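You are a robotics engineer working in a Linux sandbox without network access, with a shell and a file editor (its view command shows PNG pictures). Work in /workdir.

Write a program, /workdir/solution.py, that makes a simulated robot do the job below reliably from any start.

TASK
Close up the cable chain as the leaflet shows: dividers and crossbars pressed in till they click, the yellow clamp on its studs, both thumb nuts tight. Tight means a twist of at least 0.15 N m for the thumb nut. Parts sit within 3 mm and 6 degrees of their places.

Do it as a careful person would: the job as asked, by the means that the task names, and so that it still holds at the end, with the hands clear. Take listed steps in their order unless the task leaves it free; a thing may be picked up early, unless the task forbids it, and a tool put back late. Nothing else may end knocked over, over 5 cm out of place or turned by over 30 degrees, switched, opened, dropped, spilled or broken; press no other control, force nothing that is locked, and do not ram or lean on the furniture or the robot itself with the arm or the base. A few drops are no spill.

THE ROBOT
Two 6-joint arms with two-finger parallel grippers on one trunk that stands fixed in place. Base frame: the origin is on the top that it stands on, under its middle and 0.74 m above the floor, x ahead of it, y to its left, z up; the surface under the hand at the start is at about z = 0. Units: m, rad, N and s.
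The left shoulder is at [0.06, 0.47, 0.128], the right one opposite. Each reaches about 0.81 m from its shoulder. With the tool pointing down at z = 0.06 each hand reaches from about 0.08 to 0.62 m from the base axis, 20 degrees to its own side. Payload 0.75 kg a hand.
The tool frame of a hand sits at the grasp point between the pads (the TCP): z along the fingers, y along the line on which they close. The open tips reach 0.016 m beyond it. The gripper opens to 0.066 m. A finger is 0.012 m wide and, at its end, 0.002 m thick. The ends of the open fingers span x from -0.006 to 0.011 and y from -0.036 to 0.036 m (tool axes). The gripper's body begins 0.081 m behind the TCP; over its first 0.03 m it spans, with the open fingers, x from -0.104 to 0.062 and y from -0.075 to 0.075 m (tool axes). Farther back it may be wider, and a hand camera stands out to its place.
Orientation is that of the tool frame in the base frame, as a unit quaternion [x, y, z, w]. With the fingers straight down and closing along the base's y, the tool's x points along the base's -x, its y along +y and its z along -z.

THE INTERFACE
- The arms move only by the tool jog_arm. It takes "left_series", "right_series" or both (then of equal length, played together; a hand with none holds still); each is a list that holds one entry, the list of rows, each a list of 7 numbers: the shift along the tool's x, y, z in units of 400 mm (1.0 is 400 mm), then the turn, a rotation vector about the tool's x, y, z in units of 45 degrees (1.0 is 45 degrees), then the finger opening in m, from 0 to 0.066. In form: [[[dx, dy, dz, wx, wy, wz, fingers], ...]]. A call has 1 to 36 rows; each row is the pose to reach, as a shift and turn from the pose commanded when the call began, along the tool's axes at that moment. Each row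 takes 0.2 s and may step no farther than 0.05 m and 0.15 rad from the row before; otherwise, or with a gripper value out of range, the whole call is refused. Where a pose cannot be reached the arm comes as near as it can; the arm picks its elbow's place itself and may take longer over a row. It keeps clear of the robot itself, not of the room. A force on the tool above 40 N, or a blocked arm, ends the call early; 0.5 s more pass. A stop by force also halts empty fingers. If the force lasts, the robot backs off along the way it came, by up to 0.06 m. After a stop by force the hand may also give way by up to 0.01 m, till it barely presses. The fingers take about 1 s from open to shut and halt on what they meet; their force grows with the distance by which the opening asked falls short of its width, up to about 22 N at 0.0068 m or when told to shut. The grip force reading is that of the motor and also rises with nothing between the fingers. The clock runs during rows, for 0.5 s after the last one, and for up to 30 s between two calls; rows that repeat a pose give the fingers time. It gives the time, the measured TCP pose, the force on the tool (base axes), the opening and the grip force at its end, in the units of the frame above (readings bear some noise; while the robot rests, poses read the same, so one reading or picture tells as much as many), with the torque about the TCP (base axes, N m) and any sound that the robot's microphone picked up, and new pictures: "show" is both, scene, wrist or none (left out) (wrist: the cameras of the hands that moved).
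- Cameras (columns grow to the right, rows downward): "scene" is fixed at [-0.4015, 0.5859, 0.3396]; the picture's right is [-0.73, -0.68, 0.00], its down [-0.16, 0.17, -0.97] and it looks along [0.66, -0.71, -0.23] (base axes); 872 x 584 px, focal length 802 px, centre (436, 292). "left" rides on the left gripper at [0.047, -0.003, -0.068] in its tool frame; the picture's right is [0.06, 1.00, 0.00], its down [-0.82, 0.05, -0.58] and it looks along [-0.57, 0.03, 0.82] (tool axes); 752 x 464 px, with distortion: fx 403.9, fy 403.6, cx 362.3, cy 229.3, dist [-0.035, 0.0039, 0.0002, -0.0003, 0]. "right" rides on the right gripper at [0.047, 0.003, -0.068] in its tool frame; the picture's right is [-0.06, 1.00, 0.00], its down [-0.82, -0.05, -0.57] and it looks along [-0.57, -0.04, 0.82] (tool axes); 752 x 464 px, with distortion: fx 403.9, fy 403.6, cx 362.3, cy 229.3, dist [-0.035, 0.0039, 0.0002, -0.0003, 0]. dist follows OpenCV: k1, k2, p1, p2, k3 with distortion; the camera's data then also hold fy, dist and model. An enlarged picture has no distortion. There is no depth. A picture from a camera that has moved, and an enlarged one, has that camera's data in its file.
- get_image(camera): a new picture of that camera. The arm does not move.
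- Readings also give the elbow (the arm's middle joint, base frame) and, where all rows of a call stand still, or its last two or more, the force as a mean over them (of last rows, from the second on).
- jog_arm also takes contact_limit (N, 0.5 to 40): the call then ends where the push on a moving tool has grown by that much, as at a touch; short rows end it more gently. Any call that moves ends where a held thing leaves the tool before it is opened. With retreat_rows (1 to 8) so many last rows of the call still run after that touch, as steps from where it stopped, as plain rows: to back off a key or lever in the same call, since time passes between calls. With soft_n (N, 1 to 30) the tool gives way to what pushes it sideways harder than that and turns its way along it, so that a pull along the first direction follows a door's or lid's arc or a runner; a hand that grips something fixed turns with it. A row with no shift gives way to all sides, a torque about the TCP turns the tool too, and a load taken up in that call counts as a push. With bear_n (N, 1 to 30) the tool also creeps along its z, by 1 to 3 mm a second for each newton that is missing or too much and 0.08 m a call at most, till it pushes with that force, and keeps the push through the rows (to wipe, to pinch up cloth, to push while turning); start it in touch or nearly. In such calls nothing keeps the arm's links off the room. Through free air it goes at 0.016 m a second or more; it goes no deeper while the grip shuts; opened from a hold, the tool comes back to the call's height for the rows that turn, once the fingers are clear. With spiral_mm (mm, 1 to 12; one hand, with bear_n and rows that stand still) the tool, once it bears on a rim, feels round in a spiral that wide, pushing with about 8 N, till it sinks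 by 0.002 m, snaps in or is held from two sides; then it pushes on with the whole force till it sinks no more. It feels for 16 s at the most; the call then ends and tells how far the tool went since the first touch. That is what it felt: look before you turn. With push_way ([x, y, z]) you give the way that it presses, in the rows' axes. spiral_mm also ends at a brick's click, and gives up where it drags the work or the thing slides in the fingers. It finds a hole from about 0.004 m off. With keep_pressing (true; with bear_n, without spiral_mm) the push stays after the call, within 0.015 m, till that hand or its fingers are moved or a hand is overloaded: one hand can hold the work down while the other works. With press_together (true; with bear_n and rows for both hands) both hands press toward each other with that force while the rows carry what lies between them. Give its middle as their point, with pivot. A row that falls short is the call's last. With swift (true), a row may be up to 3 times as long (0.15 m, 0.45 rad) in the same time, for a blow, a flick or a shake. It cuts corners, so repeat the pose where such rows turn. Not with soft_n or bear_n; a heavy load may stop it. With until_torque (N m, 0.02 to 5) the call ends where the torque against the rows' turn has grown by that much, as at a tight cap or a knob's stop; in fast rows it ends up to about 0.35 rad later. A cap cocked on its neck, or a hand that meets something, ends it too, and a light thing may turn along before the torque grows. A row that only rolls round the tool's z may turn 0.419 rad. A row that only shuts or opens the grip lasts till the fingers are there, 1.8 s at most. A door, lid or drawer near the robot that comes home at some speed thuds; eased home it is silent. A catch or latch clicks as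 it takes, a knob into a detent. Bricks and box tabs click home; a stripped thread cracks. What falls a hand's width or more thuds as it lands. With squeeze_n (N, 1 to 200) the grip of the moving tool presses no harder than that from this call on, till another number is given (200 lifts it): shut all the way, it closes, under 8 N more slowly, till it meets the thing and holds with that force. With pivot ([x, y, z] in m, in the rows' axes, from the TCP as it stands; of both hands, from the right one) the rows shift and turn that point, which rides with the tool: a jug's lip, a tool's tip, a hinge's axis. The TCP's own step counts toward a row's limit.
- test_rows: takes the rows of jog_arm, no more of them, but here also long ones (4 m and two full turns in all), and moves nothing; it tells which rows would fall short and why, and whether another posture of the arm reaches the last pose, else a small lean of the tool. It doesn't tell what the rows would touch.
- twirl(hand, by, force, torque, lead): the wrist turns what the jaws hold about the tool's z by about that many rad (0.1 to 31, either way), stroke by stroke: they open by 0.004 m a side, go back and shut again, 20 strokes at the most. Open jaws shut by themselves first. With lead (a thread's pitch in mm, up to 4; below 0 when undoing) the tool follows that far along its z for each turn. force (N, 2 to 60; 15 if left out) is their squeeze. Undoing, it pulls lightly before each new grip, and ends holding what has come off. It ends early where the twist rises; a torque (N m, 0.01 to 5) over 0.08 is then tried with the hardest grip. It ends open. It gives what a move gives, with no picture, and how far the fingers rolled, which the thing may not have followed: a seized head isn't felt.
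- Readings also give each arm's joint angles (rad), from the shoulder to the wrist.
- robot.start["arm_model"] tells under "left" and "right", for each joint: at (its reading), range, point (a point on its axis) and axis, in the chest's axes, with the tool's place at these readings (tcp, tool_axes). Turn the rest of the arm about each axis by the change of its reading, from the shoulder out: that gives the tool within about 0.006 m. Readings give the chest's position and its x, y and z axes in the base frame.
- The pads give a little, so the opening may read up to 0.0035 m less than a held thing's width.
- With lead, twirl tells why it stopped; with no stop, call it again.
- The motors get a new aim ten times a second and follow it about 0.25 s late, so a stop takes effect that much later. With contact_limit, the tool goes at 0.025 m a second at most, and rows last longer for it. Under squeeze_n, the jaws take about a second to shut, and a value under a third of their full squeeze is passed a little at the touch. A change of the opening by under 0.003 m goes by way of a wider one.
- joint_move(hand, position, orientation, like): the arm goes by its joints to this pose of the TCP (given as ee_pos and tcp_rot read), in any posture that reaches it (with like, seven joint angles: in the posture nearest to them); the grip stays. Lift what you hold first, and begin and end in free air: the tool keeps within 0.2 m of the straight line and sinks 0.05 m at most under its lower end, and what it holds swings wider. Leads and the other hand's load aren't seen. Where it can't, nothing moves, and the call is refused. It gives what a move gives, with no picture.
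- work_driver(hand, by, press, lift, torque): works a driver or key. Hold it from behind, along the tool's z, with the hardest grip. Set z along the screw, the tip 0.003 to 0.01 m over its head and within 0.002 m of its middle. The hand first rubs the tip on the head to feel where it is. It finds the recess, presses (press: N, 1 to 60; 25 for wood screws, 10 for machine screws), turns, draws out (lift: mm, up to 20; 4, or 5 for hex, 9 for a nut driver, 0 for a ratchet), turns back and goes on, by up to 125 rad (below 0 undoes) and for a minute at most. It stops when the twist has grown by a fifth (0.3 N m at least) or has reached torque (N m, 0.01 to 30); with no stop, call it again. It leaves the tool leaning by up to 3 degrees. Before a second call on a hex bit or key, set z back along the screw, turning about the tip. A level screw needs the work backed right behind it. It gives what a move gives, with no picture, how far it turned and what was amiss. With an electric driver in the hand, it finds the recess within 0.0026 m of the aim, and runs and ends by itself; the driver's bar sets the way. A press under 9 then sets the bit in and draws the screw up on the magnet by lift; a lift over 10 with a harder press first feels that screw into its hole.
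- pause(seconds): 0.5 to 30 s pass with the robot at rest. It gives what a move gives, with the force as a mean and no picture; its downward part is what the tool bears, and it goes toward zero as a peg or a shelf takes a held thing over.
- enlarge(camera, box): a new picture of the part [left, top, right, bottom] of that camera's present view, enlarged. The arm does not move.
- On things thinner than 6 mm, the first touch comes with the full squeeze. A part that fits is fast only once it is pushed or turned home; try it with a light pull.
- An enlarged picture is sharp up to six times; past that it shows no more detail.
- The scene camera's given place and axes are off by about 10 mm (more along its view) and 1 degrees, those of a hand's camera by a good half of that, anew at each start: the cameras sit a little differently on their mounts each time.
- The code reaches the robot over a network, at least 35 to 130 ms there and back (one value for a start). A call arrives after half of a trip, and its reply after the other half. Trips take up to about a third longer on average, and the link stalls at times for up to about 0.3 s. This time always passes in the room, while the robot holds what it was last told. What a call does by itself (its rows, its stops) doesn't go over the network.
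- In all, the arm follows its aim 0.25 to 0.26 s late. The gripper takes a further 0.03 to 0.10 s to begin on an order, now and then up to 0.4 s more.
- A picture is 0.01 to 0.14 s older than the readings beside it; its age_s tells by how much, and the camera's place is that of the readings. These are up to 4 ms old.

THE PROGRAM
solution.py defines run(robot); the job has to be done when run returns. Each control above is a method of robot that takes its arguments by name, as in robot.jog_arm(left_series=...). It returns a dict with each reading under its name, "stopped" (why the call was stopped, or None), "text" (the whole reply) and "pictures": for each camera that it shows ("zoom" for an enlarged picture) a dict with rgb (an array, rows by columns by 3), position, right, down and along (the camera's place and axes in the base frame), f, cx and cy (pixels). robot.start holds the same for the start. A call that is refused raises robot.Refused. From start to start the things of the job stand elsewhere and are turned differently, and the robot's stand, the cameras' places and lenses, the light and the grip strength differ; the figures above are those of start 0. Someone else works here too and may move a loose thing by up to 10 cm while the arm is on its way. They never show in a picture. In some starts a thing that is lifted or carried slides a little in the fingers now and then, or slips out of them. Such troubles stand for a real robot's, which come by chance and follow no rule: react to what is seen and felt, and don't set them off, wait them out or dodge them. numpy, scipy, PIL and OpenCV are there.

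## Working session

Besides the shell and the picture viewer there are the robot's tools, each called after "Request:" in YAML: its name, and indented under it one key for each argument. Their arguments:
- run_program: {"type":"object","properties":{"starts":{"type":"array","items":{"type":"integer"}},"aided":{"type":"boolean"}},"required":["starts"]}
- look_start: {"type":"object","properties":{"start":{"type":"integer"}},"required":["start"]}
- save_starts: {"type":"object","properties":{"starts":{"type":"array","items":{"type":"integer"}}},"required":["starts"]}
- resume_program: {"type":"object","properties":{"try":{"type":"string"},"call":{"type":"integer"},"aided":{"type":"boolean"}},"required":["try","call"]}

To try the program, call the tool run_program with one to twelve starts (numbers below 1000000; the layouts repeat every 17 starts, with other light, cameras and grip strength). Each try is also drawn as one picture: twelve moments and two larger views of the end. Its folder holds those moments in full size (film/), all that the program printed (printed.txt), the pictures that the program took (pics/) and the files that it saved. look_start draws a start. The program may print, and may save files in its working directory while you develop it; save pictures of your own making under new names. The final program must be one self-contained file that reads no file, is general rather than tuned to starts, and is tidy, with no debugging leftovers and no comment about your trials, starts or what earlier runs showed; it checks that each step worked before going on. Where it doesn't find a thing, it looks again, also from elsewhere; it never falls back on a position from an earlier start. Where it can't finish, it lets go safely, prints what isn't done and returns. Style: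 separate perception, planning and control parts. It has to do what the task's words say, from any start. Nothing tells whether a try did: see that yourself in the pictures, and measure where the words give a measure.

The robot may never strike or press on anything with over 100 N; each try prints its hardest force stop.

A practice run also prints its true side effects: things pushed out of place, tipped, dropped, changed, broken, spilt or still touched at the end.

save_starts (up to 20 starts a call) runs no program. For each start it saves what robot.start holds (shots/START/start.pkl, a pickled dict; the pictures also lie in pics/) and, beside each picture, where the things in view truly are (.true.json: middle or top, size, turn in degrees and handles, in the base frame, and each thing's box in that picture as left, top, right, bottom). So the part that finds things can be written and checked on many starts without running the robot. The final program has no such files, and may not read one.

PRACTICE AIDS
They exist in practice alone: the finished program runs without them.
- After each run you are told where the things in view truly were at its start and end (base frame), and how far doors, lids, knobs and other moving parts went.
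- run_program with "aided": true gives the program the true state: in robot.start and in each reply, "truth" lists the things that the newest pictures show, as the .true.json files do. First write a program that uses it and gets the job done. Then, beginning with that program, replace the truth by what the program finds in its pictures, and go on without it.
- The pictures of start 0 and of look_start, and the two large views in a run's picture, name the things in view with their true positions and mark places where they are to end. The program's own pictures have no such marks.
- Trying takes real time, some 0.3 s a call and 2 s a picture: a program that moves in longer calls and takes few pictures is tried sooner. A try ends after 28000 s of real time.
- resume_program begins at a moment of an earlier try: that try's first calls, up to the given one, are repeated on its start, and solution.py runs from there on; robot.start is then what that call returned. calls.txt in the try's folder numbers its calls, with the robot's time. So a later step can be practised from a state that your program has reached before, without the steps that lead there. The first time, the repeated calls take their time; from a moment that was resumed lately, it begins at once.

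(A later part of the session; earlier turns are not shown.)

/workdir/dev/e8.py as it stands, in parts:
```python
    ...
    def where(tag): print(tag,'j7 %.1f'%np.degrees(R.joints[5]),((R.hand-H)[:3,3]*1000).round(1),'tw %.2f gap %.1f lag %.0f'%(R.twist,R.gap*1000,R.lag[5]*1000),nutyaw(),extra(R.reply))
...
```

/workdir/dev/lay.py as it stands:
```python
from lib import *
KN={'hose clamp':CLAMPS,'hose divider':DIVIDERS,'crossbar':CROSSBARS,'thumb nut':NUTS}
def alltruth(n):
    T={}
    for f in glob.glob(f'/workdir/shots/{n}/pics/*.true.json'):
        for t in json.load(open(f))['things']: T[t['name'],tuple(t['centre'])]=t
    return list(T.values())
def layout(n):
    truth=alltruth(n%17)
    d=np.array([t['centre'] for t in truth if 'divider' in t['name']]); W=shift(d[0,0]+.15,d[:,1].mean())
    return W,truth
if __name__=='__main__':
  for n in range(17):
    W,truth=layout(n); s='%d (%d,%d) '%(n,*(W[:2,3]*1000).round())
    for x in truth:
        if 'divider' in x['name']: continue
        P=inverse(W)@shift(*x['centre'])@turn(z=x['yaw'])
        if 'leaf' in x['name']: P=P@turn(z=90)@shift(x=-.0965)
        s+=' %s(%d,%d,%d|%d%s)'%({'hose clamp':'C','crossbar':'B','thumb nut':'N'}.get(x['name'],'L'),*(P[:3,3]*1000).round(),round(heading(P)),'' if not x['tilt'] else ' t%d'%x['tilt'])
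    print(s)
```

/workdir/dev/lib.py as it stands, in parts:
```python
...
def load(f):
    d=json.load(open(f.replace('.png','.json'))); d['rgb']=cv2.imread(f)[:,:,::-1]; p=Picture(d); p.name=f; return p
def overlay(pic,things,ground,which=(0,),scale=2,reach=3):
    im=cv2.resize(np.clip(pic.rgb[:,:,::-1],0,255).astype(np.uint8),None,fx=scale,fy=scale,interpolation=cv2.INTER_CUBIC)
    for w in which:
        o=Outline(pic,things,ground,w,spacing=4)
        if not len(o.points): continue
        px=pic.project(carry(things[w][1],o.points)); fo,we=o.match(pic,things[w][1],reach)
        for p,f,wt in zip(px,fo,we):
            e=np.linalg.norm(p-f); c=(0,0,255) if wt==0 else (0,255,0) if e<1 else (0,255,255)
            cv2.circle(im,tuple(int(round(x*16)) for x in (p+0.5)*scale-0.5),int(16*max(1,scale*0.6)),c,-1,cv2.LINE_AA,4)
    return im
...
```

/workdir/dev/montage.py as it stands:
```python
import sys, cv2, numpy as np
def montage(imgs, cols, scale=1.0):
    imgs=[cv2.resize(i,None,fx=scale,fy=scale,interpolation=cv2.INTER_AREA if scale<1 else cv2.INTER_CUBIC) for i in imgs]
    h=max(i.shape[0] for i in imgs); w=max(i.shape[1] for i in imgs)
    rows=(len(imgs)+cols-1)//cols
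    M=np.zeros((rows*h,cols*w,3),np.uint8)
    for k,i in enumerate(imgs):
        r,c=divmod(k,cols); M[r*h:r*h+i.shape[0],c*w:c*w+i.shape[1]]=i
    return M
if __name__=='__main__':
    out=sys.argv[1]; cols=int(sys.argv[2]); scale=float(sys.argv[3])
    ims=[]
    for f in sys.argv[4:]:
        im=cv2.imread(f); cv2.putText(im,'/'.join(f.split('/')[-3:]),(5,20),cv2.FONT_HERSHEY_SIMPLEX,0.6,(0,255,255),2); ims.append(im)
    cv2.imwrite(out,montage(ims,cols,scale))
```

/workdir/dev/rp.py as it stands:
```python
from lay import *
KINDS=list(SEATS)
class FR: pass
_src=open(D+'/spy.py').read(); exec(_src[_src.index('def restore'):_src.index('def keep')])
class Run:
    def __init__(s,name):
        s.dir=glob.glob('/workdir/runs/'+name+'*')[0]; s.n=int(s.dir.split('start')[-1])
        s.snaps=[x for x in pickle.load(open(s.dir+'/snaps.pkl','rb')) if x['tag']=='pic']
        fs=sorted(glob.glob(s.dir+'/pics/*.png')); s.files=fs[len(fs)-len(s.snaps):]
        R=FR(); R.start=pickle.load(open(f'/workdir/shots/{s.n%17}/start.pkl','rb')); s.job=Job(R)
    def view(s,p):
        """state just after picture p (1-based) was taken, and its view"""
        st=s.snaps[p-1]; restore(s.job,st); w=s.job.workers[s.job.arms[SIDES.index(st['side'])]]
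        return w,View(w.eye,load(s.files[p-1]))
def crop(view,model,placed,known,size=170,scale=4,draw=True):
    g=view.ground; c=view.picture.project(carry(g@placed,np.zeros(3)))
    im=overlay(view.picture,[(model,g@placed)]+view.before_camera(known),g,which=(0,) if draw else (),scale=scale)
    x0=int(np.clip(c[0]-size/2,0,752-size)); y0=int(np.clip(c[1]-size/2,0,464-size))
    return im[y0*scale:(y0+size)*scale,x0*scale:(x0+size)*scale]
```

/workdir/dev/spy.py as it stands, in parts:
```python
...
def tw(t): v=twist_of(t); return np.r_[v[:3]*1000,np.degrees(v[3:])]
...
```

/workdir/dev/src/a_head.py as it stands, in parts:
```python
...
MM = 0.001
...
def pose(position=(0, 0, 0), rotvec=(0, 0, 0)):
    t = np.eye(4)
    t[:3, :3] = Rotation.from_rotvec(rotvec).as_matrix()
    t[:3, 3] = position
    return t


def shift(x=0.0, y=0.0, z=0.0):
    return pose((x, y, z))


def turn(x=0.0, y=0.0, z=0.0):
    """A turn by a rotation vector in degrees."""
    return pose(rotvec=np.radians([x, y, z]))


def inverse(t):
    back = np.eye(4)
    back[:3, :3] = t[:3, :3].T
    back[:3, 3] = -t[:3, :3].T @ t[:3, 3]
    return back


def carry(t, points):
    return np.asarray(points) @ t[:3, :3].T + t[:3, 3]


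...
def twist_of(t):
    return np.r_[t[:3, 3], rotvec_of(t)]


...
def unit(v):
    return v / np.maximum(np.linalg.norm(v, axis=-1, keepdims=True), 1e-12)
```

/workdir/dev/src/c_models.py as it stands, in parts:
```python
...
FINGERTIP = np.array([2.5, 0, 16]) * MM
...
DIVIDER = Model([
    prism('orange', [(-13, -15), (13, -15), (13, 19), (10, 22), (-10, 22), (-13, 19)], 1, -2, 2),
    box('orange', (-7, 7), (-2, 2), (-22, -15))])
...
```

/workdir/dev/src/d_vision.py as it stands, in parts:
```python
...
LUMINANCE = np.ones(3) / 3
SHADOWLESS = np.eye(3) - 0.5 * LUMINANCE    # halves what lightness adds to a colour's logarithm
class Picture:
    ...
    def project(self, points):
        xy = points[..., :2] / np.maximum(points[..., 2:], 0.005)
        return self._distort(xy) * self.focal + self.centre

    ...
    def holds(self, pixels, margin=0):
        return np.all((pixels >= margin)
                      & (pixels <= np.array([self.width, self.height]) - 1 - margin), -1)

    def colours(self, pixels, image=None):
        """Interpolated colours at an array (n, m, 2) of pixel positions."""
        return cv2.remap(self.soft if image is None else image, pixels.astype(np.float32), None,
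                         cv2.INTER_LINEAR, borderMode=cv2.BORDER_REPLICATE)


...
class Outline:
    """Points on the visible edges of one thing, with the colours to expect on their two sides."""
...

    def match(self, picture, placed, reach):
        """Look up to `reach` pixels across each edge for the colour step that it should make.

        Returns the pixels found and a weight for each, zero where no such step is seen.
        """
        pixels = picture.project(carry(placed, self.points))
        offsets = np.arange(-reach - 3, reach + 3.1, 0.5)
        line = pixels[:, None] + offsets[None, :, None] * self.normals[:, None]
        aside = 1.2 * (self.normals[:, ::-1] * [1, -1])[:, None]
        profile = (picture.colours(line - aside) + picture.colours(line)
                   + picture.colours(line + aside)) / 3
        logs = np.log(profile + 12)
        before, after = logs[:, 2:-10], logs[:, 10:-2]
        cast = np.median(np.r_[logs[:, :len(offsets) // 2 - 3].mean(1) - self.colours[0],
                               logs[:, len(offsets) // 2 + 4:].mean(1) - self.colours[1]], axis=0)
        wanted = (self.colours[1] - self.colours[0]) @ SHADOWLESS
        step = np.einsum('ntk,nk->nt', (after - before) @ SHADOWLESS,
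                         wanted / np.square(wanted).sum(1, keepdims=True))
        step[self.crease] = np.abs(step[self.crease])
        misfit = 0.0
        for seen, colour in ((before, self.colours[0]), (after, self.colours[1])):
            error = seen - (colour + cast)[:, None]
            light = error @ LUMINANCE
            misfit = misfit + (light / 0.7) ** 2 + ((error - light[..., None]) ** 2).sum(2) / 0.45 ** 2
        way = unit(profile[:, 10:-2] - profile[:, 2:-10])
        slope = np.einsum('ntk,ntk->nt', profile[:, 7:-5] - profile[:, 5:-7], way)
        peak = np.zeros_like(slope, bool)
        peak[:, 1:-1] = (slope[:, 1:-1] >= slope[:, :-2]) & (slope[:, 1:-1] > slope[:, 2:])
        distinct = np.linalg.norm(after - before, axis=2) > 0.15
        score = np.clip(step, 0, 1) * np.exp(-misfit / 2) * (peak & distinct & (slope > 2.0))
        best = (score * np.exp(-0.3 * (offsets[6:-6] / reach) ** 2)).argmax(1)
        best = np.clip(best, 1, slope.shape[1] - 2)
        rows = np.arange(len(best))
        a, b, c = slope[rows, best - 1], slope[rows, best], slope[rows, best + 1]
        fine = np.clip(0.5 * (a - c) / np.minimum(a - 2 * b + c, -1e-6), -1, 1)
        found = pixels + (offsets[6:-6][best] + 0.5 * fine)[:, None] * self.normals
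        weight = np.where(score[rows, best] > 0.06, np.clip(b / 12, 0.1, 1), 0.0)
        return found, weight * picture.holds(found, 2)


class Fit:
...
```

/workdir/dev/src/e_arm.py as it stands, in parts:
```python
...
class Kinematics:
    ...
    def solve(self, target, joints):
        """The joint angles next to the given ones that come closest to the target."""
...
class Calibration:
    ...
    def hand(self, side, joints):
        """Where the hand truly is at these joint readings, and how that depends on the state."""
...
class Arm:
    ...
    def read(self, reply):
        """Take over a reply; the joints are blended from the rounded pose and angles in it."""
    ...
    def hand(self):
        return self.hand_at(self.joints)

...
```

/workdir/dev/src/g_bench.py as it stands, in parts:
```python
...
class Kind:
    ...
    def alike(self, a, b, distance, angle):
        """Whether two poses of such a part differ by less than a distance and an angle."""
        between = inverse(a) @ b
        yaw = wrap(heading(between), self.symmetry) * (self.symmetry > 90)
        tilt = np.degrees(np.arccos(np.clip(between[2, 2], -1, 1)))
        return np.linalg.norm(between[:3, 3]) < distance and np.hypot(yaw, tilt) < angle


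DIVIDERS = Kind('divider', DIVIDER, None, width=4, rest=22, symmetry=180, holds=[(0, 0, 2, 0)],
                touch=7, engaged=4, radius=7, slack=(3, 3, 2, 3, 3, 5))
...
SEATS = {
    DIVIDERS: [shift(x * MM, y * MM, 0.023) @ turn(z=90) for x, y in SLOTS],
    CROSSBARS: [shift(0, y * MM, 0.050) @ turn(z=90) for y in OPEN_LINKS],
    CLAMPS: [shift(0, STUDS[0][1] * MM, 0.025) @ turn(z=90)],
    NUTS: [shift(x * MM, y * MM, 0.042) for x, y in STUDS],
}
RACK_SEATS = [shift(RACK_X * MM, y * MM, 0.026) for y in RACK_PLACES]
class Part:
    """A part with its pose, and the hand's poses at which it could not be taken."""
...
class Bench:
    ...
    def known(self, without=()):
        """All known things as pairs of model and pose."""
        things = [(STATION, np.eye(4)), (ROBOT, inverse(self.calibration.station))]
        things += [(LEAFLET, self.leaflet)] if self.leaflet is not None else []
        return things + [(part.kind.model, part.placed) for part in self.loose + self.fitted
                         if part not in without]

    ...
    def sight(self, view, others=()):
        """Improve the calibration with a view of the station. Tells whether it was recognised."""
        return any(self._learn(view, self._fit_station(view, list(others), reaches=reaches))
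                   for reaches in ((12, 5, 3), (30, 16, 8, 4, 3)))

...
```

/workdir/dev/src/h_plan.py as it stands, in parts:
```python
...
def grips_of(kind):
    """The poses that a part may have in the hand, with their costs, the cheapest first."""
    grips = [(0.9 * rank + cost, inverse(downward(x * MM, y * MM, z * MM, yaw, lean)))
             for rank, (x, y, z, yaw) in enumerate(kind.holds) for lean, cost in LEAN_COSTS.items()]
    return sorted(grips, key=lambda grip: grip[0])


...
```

View /tmp/m.png

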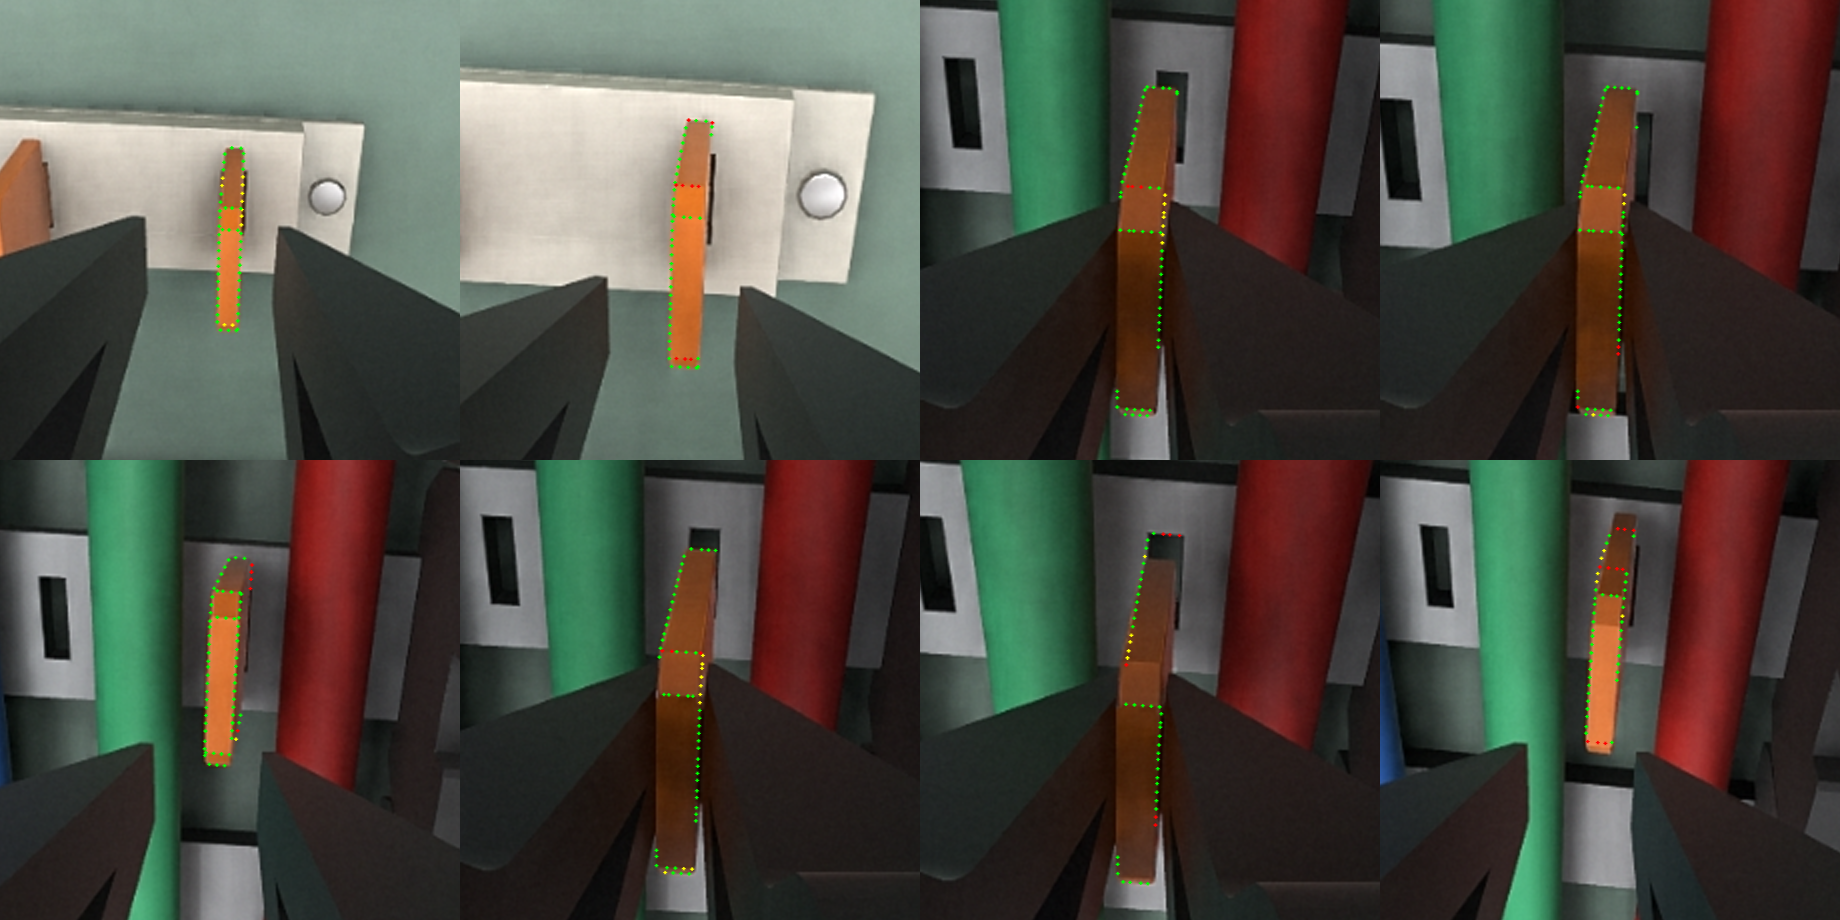

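```bash
cd /workdir/dev && cp src/d_vision.py src_old/d_vision_v2.py && python3 - <<'E'
s=open('src/d_vision.py').read()
a=s.index('    def match(self'); 
new='''    def match(self, picture, placed, reach):
        """Look up to `reach` pixels across each edge for the colour step that it should make.

        Returns for each point the offsets of the likeliest steps, how well each one matches
        (0 to 1) and how crisp it is.
        """
        pixels = picture.project(carry(placed, self.points))
        offsets = np.arange(-reach - 3, reach + 3.1, 0.5)
        line = pixels[:, None] + offsets[None, :, None] * self.normals[:, None]
        aside = 1.2 * (self.normals[:, ::-1] * [1, -1])[:, None]
        profile = (picture.colours(line - aside) + picture.colours(line)
                   + picture.colours(line + aside)) / 3
        logs = np.log(profile + 12)
        before, after = logs[:, 2:-10], logs[:, 10:-2]
        cast = np.median(np.r_[logs[:, :len(offsets) // 2 - 3].mean(1) - self.colours[0],
                               logs[:, len(offsets) // 2 + 4:].mean(1) - self.colours[1]], axis=0)
        wanted = (self.colours[1] - self.colours[0]) @ SHADOWLESS
        step = np.einsum('ntk,nk->nt', (after - before) @ SHADOWLESS,
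                         wanted / np.square(wanted).sum(1, keepdims=True))
        step[self.crease] = np.abs(step[self.crease])
        misfit = 0.0
        for seen, colour in ((before, self.colours[0]), (after, self.colours[1])):
            error = seen - (colour + cast)[:, None]
            light = error @ LUMINANCE
            misfit += (light / 0.7) ** 2 + np.square((error - light[..., None]) / 0.45).sum(2)
        way = unit(profile[:, 10:-2] - profile[:, 2:-10])
        slope = np.einsum('ntk,ntk->nt', profile[:, 7:-5] - profile[:, 5:-7], way)
        a, b, c = slope[:, :-2], slope[:, 1:-1], slope[:, 2:]
        distinct = np.linalg.norm(after - before, axis=2) > 0.15
        score = (np.clip(step, 0, 1) * np.exp(-misfit / 2) * distinct)[:, 1:-1]
        score *= (b >= a) & (b > c) & (b > 2.0) & (score > 0.06) & picture.holds(line[:, 7:-7], 2)
        places = offsets[7:-7] + np.clip(0.25 * (a - c) / np.minimum(a - 2 * b + c, -1e-6), -1, 1)
        best = np.argsort(-score, axis=1)[:, :1 + reach // 3]
        return (np.take_along_axis(values, best, 1)
                for values in (places, score, np.clip(b / 12, 0.1, 1)))

    def rates(self, picture, placed):
        """How far each point moves across its edge (pixels) with each change of the pose."""
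        seen = carry(placed, self.points)
        across = self.normals * picture.focal / seen[:, 2:]
        pull = np.c_[across, -(across * seen[:, :2]).sum(1) / seen[:, 2]] @ placed[:3, :3]
        return np.c_[pull, np.cross(self.points, pull)]

    def shares(self):
        """Weights for the points by which all directions of the outline count alike."""
        spread = np.linalg.inv(self.normals.T @ self.normals + 10 * np.eye(2))
        rarity = np.einsum('nk,nk->n', self.normals @ spread, self.normals)
        return rarity / rarity.sum()


class Fit:
    """The pose of a thing, and how well a picture bears it out.

    `support` is the share of its outline that was found, `count` the number of those points.
    """

    def __init__(self, placed, support=0.0, count=0, doubt=np.eye(6)):
        self.placed, self.support, self.count, self.doubt = placed, support, count, doubt


SCATTER = np.vstack([np.zeros(6), np.random.default_rng(0).standard_normal((47, 6))])


def settle(picture, outline, placed, guess, slack, reach):
    """Bring an outline onto the edges within `reach` pixels of it.

    Robust Gauss-Newton steps run from many scattered poses at once, and the best outcome wins.
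    """
    places, score, crispness = outline.match(picture, placed, reach)
    weight = crispness * score / (score.max(1, keepdims=True) + 1e-9)
    rates, prior = outline.rates(picture, placed), np.diag(1 / np.square(slack))
    products = np.einsum('ni,nj->nij', rates, rates).reshape(-1, 36)
    strayed = twist_of(inverse(guess) @ placed)
    spread = np.linalg.inv(products.mean(0).reshape(6, 6) / (0.3 * reach) ** 2 + prior)
    steps = SCATTER[:1 if reach <= 3 else None] @ np.linalg.cholesky(spread).T
    for scale in np.geomspace(max(0.3 * reach, 1.5), 0.9, 8):
        error = (steps @ rates.T)[..., None] - places
        trust = weight / np.square(scale + np.square(error) / scale)
        normal = (trust.sum(2) @ products).reshape(-1, 6, 6) + prior
        slope = (trust * error).sum(2) @ rates + (steps + strayed) @ prior
        steps -= np.linalg.solve(normal, slope[..., None])[..., 0]
    error = np.abs((steps @ rates.T)[..., None] - places)
    merit = (np.sqrt(score) * np.exp(-np.square(error) / 2)).max(2) @ outline.shares()
    best = np.argmax(merit - 0.05 * np.log1p(np.square((steps + strayed) / slack).sum(1) / 4))
    agree = np.any((score > 0) & (error[best] < 1.0), 1)
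    return Fit(placed @ pose(*np.split(steps[best], 2)), agree @ outline.shares(), agree.sum(),
               np.linalg.inv(normal[best]))


def fit_edges(picture, model, guess, slack, others=(), ground=None, reaches=(12, 6, 3),
              start=None, spacing=5.0):
    """Fit a model's pose in the camera frame to the edges in a picture.

    `slack` tells how far (m and rad, in the model's axes) the pose may lie from `guess`.
    Without `ground` the table is the model's own x-y plane.
    """
    fit = Fit(guess if start is None else start)
    for reach in reaches:
        outline = Outline(picture, [(model, fit.placed), *others],
                          fit.placed if ground is None else ground, spacing=spacing)
        if len(outline.points) < 8:
            return Fit(guess)
        fit = settle(picture, outline, fit.placed, guess, slack, reach)
    return fit
'''
open('src/d_vision.py','w').write(s[:a]+new)
s=open('lib.py').read()
s=s.replace("""fo,we=o.match(pic,things[w][1],reach)
        for p,f,wt in zip(px,fo,we):
            e=np.linalg.norm(p-f);""","""fo,we,_=o.match(pic,things[w][1],reach); fo=np.where(we>0,np.abs(fo),9).min(1); we=we.max(1)
        for p,e,wt in zip(px,fo,we):
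            pass;""")
open('lib.py','w').write(s)
E
python3 t21.py x
```

```text
station support pct [0.46 0.72 0.81 0.87] count 604.0 t 31
standing 54 fail 1 support [0.   0.7  0.83] 
 [[ 0.09  0.07  0.46  0.19  0.15  0.26]
 [ 1.26  0.29  1.77  0.39  5.94  0.79]
 [ 3.17  0.84  3.45  1.29 12.33  1.13]]
held 42 fail 0 
 [[ 0.16  1.45  0.57]
 [ 1.6   2.8   2.63]
 [ 3.03  4.22 13.79]]
[[-0.2 -0.2  0.2  0.2 -0.3  0.1 -0.1 -0.   0.2  0.2  0.4 -0.   0.  -0.  -0.  -0.1 -0.1  0.3  0.4  0.3 -0.1  0.   0.2  0.2  0.  -1.6 -1.5 -0.1 -0.   0.1  0.1 -1.5  0.  -2.9 -3.  -0.1  0.  -0.2 -2.  -1.8 -0.5 -0.4]
 [ 1.6  1.6  0.6  0.4 -0.  -1.4  1.5  1.5  1.9  2.   1.6  1.7  1.6  1.7  1.7  0.9  0.9  0.2  0.   0.2  0.3  0.1  0.1  0.   0.7  3.   2.7  0.8  0.7  1.4  1.4 -2.8 -4.2  3.6  3.7  1.7  1.5  1.7  0.8 -2.1  1.   0.9]
 [-1.  -1.  -0.1 -0.  -0.   0.3 -0.3 -0.4 -0.4 -0.7 -0.4 -0.7 -0.7 -0.7 -0.7  1.4  1.3  0.5  0.4  0.4  0.2  0.   1.   0.8  0.7 12.9 13.1 -0.1 -0.3 -0.3 -0.3  1.3 -0.4  2.6  2.6  0.   0.  -0.  13.8  6.2 -0.8 -0.8]]
[[ -0.1   0.3   1.8   0.3  -0.2  -0.9   0.9]
 [ -0.1   0.3   1.6   0.3  -0.1  -0.8   0.9]
 [  0.4  -0.4   1.7  -0.6 -11.2  -0.4   0.7]
 [ -1.8  -0.1   2.2   0.   -7.4  -0.9   0.7]
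 [ -1.8  -0.1   2.1   0.1  -6.5  -0.7   0.6]
 [  3.2  -0.2  -0.5   0.4  -0.1  -0.1   0.8]
 [ 99.   99.   99.   99.   99.   99.    0. ]
 [  1.3  -0.6   1.1  -0.    6.4  -0.3   0.7]
 [  1.1   0.5  -1.    0.1   0.5   0.2   0.8]
 [  2.2   0.8  -0.9   1.3   3.7   0.2   0.6]
 [  1.2   0.2  -0.9   0.2  -1.2  -0.    0.8]
 [  1.7   0.3   3.1   0.2  -9.2  -0.2   0.8]
 [  0.4  -0.1   3.4  -0.7 -12.3  -1.1   0.7]
 [  1.2  -0.    3.1  -0.5  -4.1  -0.8   0.7]]
```

```bash
cd /workdir/dev && cat > t24.py <<'E'
from rp import *
# perturbation benchmark for dividers: does the fit come back to the same pose?
rng=np.random.default_rng(1); OUT={'stand':[], 'held':[]}; ims=[]; t=time.time()
RE=eval(sys.argv[1]) if len(sys.argv)>1 else (12,5,3)
for name in ('032_start120','032_start121','032_start125'):
    R=Run(name); B=R.job.bench
    for p in range(13,45):
        w,v=R.view(p); oth=[(w.load.kind.model,v.hand@w.grip)] if w.load else []
        B.sight(v,oth)
        if w.load:
            g=grips_of(DIVIDERS)[0][1]; base=v.hand@g; key='held'; part=Part(DIVIDERS,base); slack=np.r_[2.5*MM,.8*MM,2.5*MM,np.radians([1,3,1])]
        else:
            if not B.loose: continue
            tip=carry(v.hand,FINGERTIP); part=min(B.loose,key=lambda q:np.linalg.norm(q.placed[:3,3]-tip))
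            base=min(RACK_SEATS+SEATS[DIVIDERS],key=lambda s:np.linalg.norm((s-part.placed)[:3,3])); key='stand'; slack=DIVIDERS.slack
            if part.kind is not DIVIDERS or np.linalg.norm(tip[:2]-base[:2,3])>.05: continue
        res=[]
        for k in range(6):
            d=rng.standard_normal(6)*[1.5,.5,1.5,.5,2.5,.5]*(k>0)
            f=v.fit(DIVIDER,base@shift(*d[:3]*MM)@turn(*d[3:]),slack,B.known([part]),reaches=RE,spacing=2.5)
            res.append((f.support,f))
        best=max(res,key=lambda r:r[0])[1]; E=np.array([tw(inverse(best.placed)@f.placed) for _,f in res])
        bad=(np.abs(E)>[.7,.7,1,2,2,2]).any(1); OUT[key].append((bad.mean(),best.support))
        if bad.any():
            print(name,p,key,'best %.2f'%best.support,tw(inverse(base)@best.placed).round(1),'bad',[(round(res[k][0],2),E[k][[0,2,4]].round(1).tolist()) for k in np.flatnonzero(bad)][:3])
            if len(ims)<12: ims+=[crop(v,DIVIDER,f.placed,B.known([part]),200,2) for f in (best,res[np.flatnonzero(bad)[0]][1])]
for k,o in OUT.items(): o=np.array(o); print(k,len(o),'bad share %.3f'%o[:,0].mean(),'support',np.percentile(o[:,1],[0,10,50]))
print(time.time()-t)
if ims: cv2.imwrite('/tmp/m.png',montage(ims,4))
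E
python3 t24.py
```

```text
032_start120 14 stand best 0.78 [ 0.1 -0.   0.   0.1  0.2 -0.2] bad [(np.float64(0.7), [1.0, -2.6, 2.6])]
032_start120 15 held best 0.86 [-1.1  0.   2.7  0.1 -0.9  0.2] bad [(np.float64(0.73), [2.9, -5.1, 8.7])]
032_start120 16 held best 0.92 [-1.1  0.   2.7  0.1 -0.9  0.2] bad [(np.float64(0.76), [2.9, -5.3, 8.8]), (np.float64(0.57), [0.2, -5.0, -5.3])]
032_start120 18 stand best 1.00 [-1.4 -0.1 -0.8 -0.2  1.9 -0.8] bad [(np.float64(0.96), [1.3, 1.9, -1.8]), (np.float64(0.96), [1.2, 1.9, -1.7]), (np.float64(0.99), [1.4, 2.5, -1.8])]
032_start120 20 held best 0.82 [-0.5  0.1  1.1  0.4 -0.1  0.3] bad [(np.float64(0.51), [0.5, -5.8, -5.1])]
032_start120 21 held best 0.93 [-0.4  0.2  0.8  0.5  0.   0.4] bad [(np.float64(0.67), [0.1, -4.6, -5.4]), (np.float64(0.64), [-0.3, -3.3, -5.7])]
032_start120 22 stand best 0.96 [-1.1  0.4 -0.2  0.1  1.5 -0.6] bad [(np.float64(0.92), [1.3, 1.7, -1.3]), (np.float64(0.92), [1.3, 1.7, -1.3]), (np.float64(0.92), [1.3, 1.7, -1.3])]
032_start120 23 stand best 0.97 [-0.1  0.3  0.8 -0.1  0.2 -0.7] bad [(np.float64(0.95), [-1.2, -1.6, 0.6])]
032_start120 24 stand best 0.93 [ 0.1  0.2  1.2 -0.   0.1 -0.6] bad [(np.float64(0.67), [0.5, -0.1, 8.0])]
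032_start120 25 held best 0.84 [ 0.   0.1  0.5  0.2 -0.   0.3] bad [(np.float64(0.77), [0.4, 2.7, 6.2])]
032_start120 26 held best 0.94 [ 0.5  0.  -1.   0.3  0.3  0.2] bad [(np.float64(0.71), [0.2, 3.0, 6.3])]
032_start120 29 stand best 0.87 [ 0.   0.1  0.2  0.3  0.  -0.2] bad [(np.float64(0.83), [0.8, -1.0, -1.1]), (np.float64(0.51), [-1.9, -3.0, -2.6])]
032_start120 31 held best 0.89 [-1.4  0.   3.2  0.  -0.3 -0.1] bad [(np.float64(0.84), [0.7, -0.6, -1.0]), (np.float64(0.5), [0.3, -5.2, -5.3])]
032_start120 32 stand best 0.98 [-0.1 -0.1  0.1 -0.2  0.2  0.2] bad [(np.float64(0.98), [-1.0, -1.0, 1.8])]
032_start120 33 stand best 0.89 [ 0.9 -0.2 -1.1 -0.1 -0.8 -0.1] bad [(np.float64(0.85), [-0.7, 0.9, 0.9]), (np.float64(0.82), [-0.8, 1.1, 0.9]), (np.float64(0.82), [-0.8, 1.1, 0.9])]
032_start120 35 held best 0.74 [-0.7  0.1  5.2 -0.1 -0.2  0.6] bad [(np.float64(0.48), [0.6, -4.7, -3.1]), (np.float64(0.35), [0.5, -4.8, 0.4]), (np.float64(0.51), [0.6, -3.4, -1.2])]
032_start120 36 held best 0.91 [-0.7 -0.   5.3 -0.2 -0.5 -0.2] bad [(np.float64(0.47), [0.2, -4.9, 1.3]), (np.float64(0.77), [0.7, -2.2, 0.5]), (np.float64(0.64), [0.5, 2.6, 6.4])]
032_start120 37 held best 0.94 [-0.5 -0.1  4.9 -0.  -0.2 -0.3] bad [(np.float64(0.69), [0.7, -2.5, 0.4]), (np.float64(0.57), [0.3, -5.3, -5.3]), (np.float64(0.34), [-1.2, -5.2, -2.2])]
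032_start120 39 stand best 0.87 [-0.2 -0.   0.7 -0.1  0.2 -0.2] bad [(np.float64(0.83), [0.9, -1.5, -0.4])]
032_start120 40 stand best 0.81 [ 0.   0.1  0.2  0.2  0.2 -0.2] bad [(np.float64(0.78), [0.7, -0.8, -1.1]), (np.float64(0.77), [1.1, -1.1, -1.7]), (np.float64(0.47), [-2.5, -0.8, -2.8])]
032_start120 41 held best 0.81 [ 0.4  0.   1.7  0.  -0.4  0. ] bad [(np.float64(0.64), [3.1, -5.4, 9.0])]
032_start120 42 held best 0.89 [ 0.3  0.   1.9 -0.  -0.5 -0. ] bad [(np.float64(0.59), [-0.1, -3.8, -5.6])]
032_start120 43 held best 0.89 [ 0.3  0.   1.8 -0.1 -0.4  0.2] bad [(np.float64(0.63), [0.8, -6.7, -5.1])]
032_start121 14 stand best 0.84 [ 0.1 -0.1 -0.  -0.3 -0.1  0.1] bad [(np.float64(0.73), [1.1, -1.2, -1.6])]
032_start121 15 held best 0.98 [-0.9  0.   1.4  0.1  1.6  0.1] bad [(np.float64(0.76), [0.3, 2.3, 6.7])]
032_start121 18 stand best 0.86 [ 0.2  0.  -0.2  0.1 -0.   0.2] bad [(np.float64(0.84), [-0.5, 1.2, -0.3]), (np.float64(0.84), [0.8, -1.3, -0.8])]
032_start121 19 stand best 0.84 [ 0.6  0.  -0.5 -0.1 -0.8  0.1] bad [(np.float64(0.78), [0.4, 1.4, 7.6])]
032_start121 20 held best 1.00 [0.1 0.  1.2 0.1 0.6 0.2] bad [(np.float64(0.56), [-1.5, -3.7, -2.5])]
032_start121 21 held best 0.98 [0.2 0.1 1.  0.4 0.5 0.5] bad [(np.float64(0.82), [1.1, -2.7, 0.9]), (np.float64(0.64), [0.6, -4.9, -5.6])]
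032_start121 22 held best 1.00 [ 0.1 -0.   1.1 -0.   0.6  0.2] bad [(np.float64(0.64), [-1.7, -1.6, -4.4]), (np.float64(0.73), [-0.1, 3.5, 6.3])]
032_start121 26 held best 0.97 [-1.2 -0.1  2.4 -0.4  0.3 -0.3] bad [(np.float64(0.71), [0.3, -4.6, -5.3]), (np.float64(0.74), [0.8, 1.2, 6.9])]
032_start121 27 held best 0.93 [-1.   0.   2.3 -0.1  0.2 -0.3] bad [(np.float64(0.64), [0.8, -6.1, -5.2]), (np.float64(0.72), [0.8, 1.4, 6.9])]
032_start121 28 stand best 1.00 [-0.1 -0.1  0.6 -0.4 -0.1  0.4] bad [(np.float64(0.68), [-1.9, -0.4, -4.3])]
032_start121 29 stand best 0.85 [ 3.  -0.2 -0.7  0.3  0.2 -0.1] bad [(np.float64(0.74), [-0.5, 2.4, -6.6])]
032_start121 31 held best 0.95 [ 0.4 -0.1  0.7 -0.4  0.7 -0.3] bad [(np.float64(0.62), [0.2, -1.8, -1.7])]
032_start121 33 stand best 0.96 [-0.2 -0.1  0.9 -0.3 -0.2  0.3] bad [(np.float64(0.66), [-1.4, 0.1, -5.8])]
032_start121 34 stand best 0.80 [-0.7  3.4 -0.8  0.6 -2.5  0. ] bad [(np.float64(0.8), [-0.9, -1.0, 1.0]), (np.float64(0.73), [-0.9, 1.7, 3.9]), (np.float64(0.77), [-0.8, -1.0, 0.8])]
032_start121 35 stand best 0.78 [ 0.   0.1  0.1  0.2  0.1 -0.1] bad [(np.float64(0.64), [2.5, -0.1, 3.1])]
032_start121 36 held best 0.94 [ 0.9  0.1  1.5  0.7  0.9 -0.1] bad [(np.float64(0.65), [0.4, -4.7, -5.2]), (np.float64(0.64), [1.0, -4.5, -6.9])]
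032_start121 37 held best 0.61 [ 1.1 -0.   3.2 -0.1  3.9 -0.2] bad [(np.float64(0.58), [-1.5, -4.9, -0.5]), (np.float64(0.56), [-1.3, -5.5, -0.4]), (np.float64(0.56), [-1.3, -3.7, 3.2])]
032_start121 38 held best 0.72 [ 1.4  0.   3.6 -0.1 -1.4 -0.4] bad [(np.float64(0.59), [-2.2, -5.1, 4.6]), (np.float64(0.58), [-2.6, -3.9, 4.4]), (np.float64(0.57), [-2.5, -4.4, 4.4])]
032_start121 39 stand best 0.90 [ 0.2 -0.7  0.4 -0.1 -0.  -0.5] bad [(np.float64(0.85), [-0.3, 1.0, -0.1]), (np.float64(0.88), [1.2, -1.6, -1.7])]
032_start121 41 stand best 0.73 [ 0.9 -0.  -0.3 -0.1 -1.5  0. ] bad [(np.float64(0.72), [-0.9, 0.9, 1.6]), (np.float64(0.73), [-0.8, 0.8, 1.6]), (np.float64(0.71), [-0.9, 1.1, 1.5])]
032_start121 42 held best 0.98 [-0.2 -0.   1.1 -0.3  0.2 -0.3] bad [(np.float64(0.51), [-0.6, -7.1, -1.0]), (np.float64(0.71), [-0.2, -3.1, -5.9])]
032_start121 44 stand best 0.98 [-0.  -0.1  0.6 -0.4 -0.2 -0.1] bad [(np.float64(0.51), [-2.2, -1.2, 4.2]), (np.float64(0.96), [-1.4, 1.8, 2.3])]
032_start125 14 stand best 0.80 [ 0.  -0.   0.3 -0.2  0.1  0.2] bad [(np.float64(0.76), [0.9, -0.8, -1.4]), (np.float64(0.52), [-1.9, -0.4, -4.8])]
032_start125 15 held best 0.93 [-1.6 -0.   2.   0.2 -0.2  0.3] bad [(np.float64(0.52), [3.3, -1.4, 5.3]), (np.float64(0.58), [0.2, -4.3, -5.5])]
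032_start125 18 stand best 0.85 [ 1.3  0.6 -0.8  0.1  0.3  0.3] bad [(np.float64(0.8), [-0.8, -1.0, 0.8])]
032_start125 19 stand best 0.89 [0.1 0.5 0.1 0.3 0.3 0.2] bad [(np.float64(0.88), [-0.9, -0.8, 1.6])]
032_start125 20 held best 0.92 [-0.5 -0.1 -2.9 -0.  -0.6  0.1] bad [(np.float64(0.38), [1.3, 5.8, 0.3]), (np.float64(0.6), [-1.8, 8.2, 3.9])]
032_start125 21 held best 0.93 [-0.5 -0.1 -3.   0.1 -0.6 -0.1] bad [(np.float64(0.63), [-0.8, 5.6, 5.1]), (np.float64(0.49), [0.1, 3.1, 6.1]), (np.float64(0.54), [-0.8, 9.0, 0.7])]
032_start125 23 stand best 1.00 [ 0.1  0.   0.1 -0.2 -0.1 -0.5] bad [(np.float64(1.0), [0.8, -0.9, -0.7]), (np.float64(1.0), [1.7, -1.9, -1.1])]
032_start125 24 stand best 0.73 [ 1.6 -0.2 -1.3 -0.3 -1.6 -0.3] bad [(np.float64(0.73), [-1.5, 1.5, 1.6]), (np.float64(0.71), [-1.6, 1.6, 1.6]), (np.float64(0.71), [-1.5, 1.5, 1.6])]
032_start125 25 held best 0.62 [ 0.6 -0.8  0.1 -0.7  6.1 -0.7] bad [(np.float64(0.56), [-2.1, 0.9, 0.6]), (np.float64(0.55), [-2.3, 1.2, 0.4]), (np.float64(0.46), [-2.3, -0.9, -3.6])]
032_start125 26 held best 0.73 [-1.2 -0.6  1.4 -0.4  8.5 -0.9] bad [(np.float64(0.5), [2.0, -2.2, -5.4]), (np.float64(0.34), [2.1, -1.2, -7.2]), (np.float64(0.32), [0.9, -4.7, -7.6])]
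032_start125 27 stand best 0.98 [-0.  -0.   0.3 -0.1 -0.1  0.1] bad [(np.float64(0.96), [0.8, -0.9, -0.9]), (np.float64(0.95), [0.8, -1.0, -1.0])]
032_start125 29 stand best 0.75 [ 1.2  0.1 -1.   0.2 -1.1 -0. ] bad [(np.float64(0.7), [-1.1, 1.2, 1.2]), (np.float64(0.71), [-1.1, 1.2, 1.2]), (np.float64(0.71), [-1.0, 1.1, 1.2])]
032_start125 30 stand best 0.86 [ 0.2  0.1 -0.1 -0.2 -0.   0.6] bad [(np.float64(0.82), [-1.0, 2.5, -0.4]), (np.float64(0.83), [1.3, -1.4, -1.4])]
032_start125 31 stand best 0.78 [-0.1 -0.1  0.5 -0.4  0.   0.3] bad [(np.float64(0.71), [1.3, -0.8, -3.8])]
032_start125 32 held best 0.93 [-0.7 -0.   2.7  0.2 -0.2  0.4] bad [(np.float64(0.74), [2.9, -4.0, 9.8]), (np.float64(0.68), [1.4, -7.1, -4.5])]
032_start125 33 held best 0.92 [-0.6 -0.1  2.6  0.2 -0.2  0.1] bad [(np.float64(0.41), [-1.2, -5.1, -1.2]), (np.float64(0.74), [0.9, -2.4, 0.8])]
032_start125 34 held best 0.92 [-0.8 -0.1  2.8  0.1 -0.2  0.3] bad [(np.float64(0.41), [-2.9, -3.0, -0.1]), (np.float64(0.67), [1.5, -7.2, -4.5])]
032_start125 35 stand best 0.87 [-0.6  0.   2.5 -0.3  1.  -1.1] bad [(np.float64(0.84), [-0.8, 0.9, 1.3])]
032_start125 36 stand best 0.91 [ 0.1  0.   1.5 -0.1 -0.2 -1. ] bad [(np.float64(0.74), [1.5, -1.5, -1.6])]
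032_start125 37 stand best 0.93 [ 0.1  0.1  1.6  0.1 -0.1 -1.3] bad [(np.float64(0.5), [-2.2, -4.0, -0.9]), (np.float64(0.42), [-2.2, -2.7, -2.0])]
032_start125 38 held best 0.89 [-1.9 -0.   1.3 -0.3  6.5 -0.3] bad [(np.float64(0.62), [0.6, -4.6, -5.5]), (np.float64(0.59), [0.8, -5.1, -5.3]), (np.float64(0.6), [0.8, -5.0, -5.4])]
032_start125 39 held best 0.95 [-1.9 -0.1  1.3 -0.4  6.5 -0.5] bad [(np.float64(0.7), [0.7, -4.8, -5.5]), (np.float64(0.69), [0.4, -4.3, -5.7]), (np.float64(0.88), [0.7, -0.6, -0.8])]
032_start125 40 stand best 1.00 [-0.1 -0.   0.5 -0.  -0.1 -1.1] bad [(np.float64(0.98), [1.0, -1.4, -1.4])]
032_start125 41 stand best 0.94 [ 1.   0.  -0.8 -0.  -1.4  0.2] bad [(np.float64(0.9), [-1.1, 1.6, 1.3]), (np.float64(0.89), [-1.0, 1.4, 1.3]), (np.float64(0.86), [-1.2, 1.8, 1.2])]
032_start125 42 stand best 0.81 [-0.1  0.1  0.5  0.2  0.1 -0.2] bad [(np.float64(0.62), [0.1, 1.5, 2.3]), (np.float64(0.48), [1.7, 0.7, -1.2])]
032_start125 44 held best 0.90 [-1.5 -0.   1.3 -0.2 -0.7 -0.6] bad [(np.float64(0.44), [1.7, 4.0, 1.9]), (np.float64(0.52), [-0.6, -2.6, -5.7])]
stand 54 bad share 0.238 support [0.71 0.78 0.89]
held 42 bad share 0.317 support [0.61 0.75 0.92]
26.605323791503906
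```

```bash
cd /workdir/dev && sed -i 's/bad=(np.abs(E)>\[.7,.7,1,2,2,2\]).any(1)/bad=(np.abs(E)>([.7,.7,1.2,2,2,2] if key=="held" else [1.9,.7,2.6,2,3,2])).any(1)/; s/            print(name,p,key/            if len(sys.argv)>2: print(name,p,key/' t24.py && (python3 t24.py "(30,10,3)" & python3 t24.py "(36,18,8,3)"; wait)
```

```text
stand 54 bad share 0.028 support [0.71 0.78 0.89]
held 42 bad share 0.115 support [0.68 0.81 0.93]
42.639265060424805
stand 54 bad share 0.012 support [0.71 0.78 0.9 ]
held 42 bad share 0.099 support [0.73 0.81 0.93]
51.3825044631958
```

```bash
cd /workdir/dev && python3 t24.py "(36,18,8,3)" v | cut -c1-220 | sed 's/np.float64//g'
```

```text
032_start120 15 held best 0.85 [-1.1  0.   2.7  0.1 -0.9  0.3] bad [((0.76), [2.9, -5.2, 8.7])]
032_start120 16 held best 0.94 [-1.1  0.   2.7  0.1 -0.9  0.2] bad [((0.67), [2.4, -3.5, 8.1])]
032_start120 18 stand best 1.00 [-1.4 -0.  -0.8 -0.1  1.8 -1. ] bad [((0.99), [1.4, 2.6, -1.7])]
032_start120 25 held best 0.81 [-0.   0.1  0.5  0.2 -0.   0.3] bad [((0.73), [0.4, 2.7, 6.3])]
032_start120 42 held best 0.88 [ 0.3  0.   1.9  0.  -0.5  0.1] bad [((0.63), [3.2, -5.8, 9.1])]
032_start121 21 held best 0.98 [0.2 0.1 1.  0.3 0.5 0.3] bad [((0.74), [3.4, -5.6, 9.8])]
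032_start121 22 held best 1.00 [ 0.1 -0.   1.1 -0.1  0.6  0.2] bad [((0.98), [-1.5, 1.5, 1.6]), ((1.0), [-1.5, 1.5, 1.6])]
032_start121 26 held best 0.97 [-1.2 -0.1  2.5 -0.4  0.3 -0.3] bad [((0.75), [0.8, 1.2, 7.0])]
032_start121 27 held best 0.93 [-1.   0.   2.3 -0.1  0.2 -0.3] bad [((0.73), [0.7, 1.5, 6.8])]
032_start121 34 stand best 0.82 [-1.6  3.3 -1.8  0.4 -1.6  0.1] bad [((0.58), [3.1, 2.7, 5.1]), ((0.39), [7.7, -0.7, 6.7])]
032_start121 36 held best 0.95 [ 1.1  0.1  1.3  0.6  0.7 -0.1] bad [((0.7), [0.5, 2.0, 6.6]), ((0.72), [0.3, 2.7, 6.1])]
032_start121 37 held best 0.77 [-0.9  0.   4.   0.1 12.6 -0.1] bad [((0.56), [1.4, -5.5, -9.3]), ((0.58), [1.8, -6.0, -9.2]), ((0.55), [1.4, -4.2, -5.4])]
032_start121 38 held best 0.73 [ 1.3 -0.   3.6 -0.2 -1.4 -0.4] bad [((0.68), [-2.4, -2.4, 7.8]), ((0.68), [-2.2, -2.9, 8.0]), ((0.71), [-2.0, -3.7, 8.4])]
032_start125 25 held best 0.75 [-1.3 -0.4  2.1 -0.1  8.1 -0.5] bad [((0.56), [0.2, -2.7, -4.6]), ((0.69), [0.6, -1.3, 0.6]), ((0.54), [-0.3, -1.5, -4.9])]
032_start125 26 held best 0.75 [-1.4 -0.5  2.1 -0.3  8.2 -0.8] bad [((0.61), [1.1, 2.1, -5.2]), ((0.45), [4.2, -1.8, -5.6])]
032_start125 30 stand best 0.88 [ 1.4  0.2 -1.5 -0.1 -1.1  0.5] bad [((0.87), [-2.0, 3.9, 0.7])]
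032_start125 32 held best 0.93 [-0.7 -0.   2.7  0.2 -0.2  0.3] bad [((0.7), [2.9, -4.0, 9.8])]
stand 54 bad share 0.012 support [0.71 0.78 0.9 ]
held 42 bad share 0.099 support [0.73 0.81 0.93]
31.651273727416992
```

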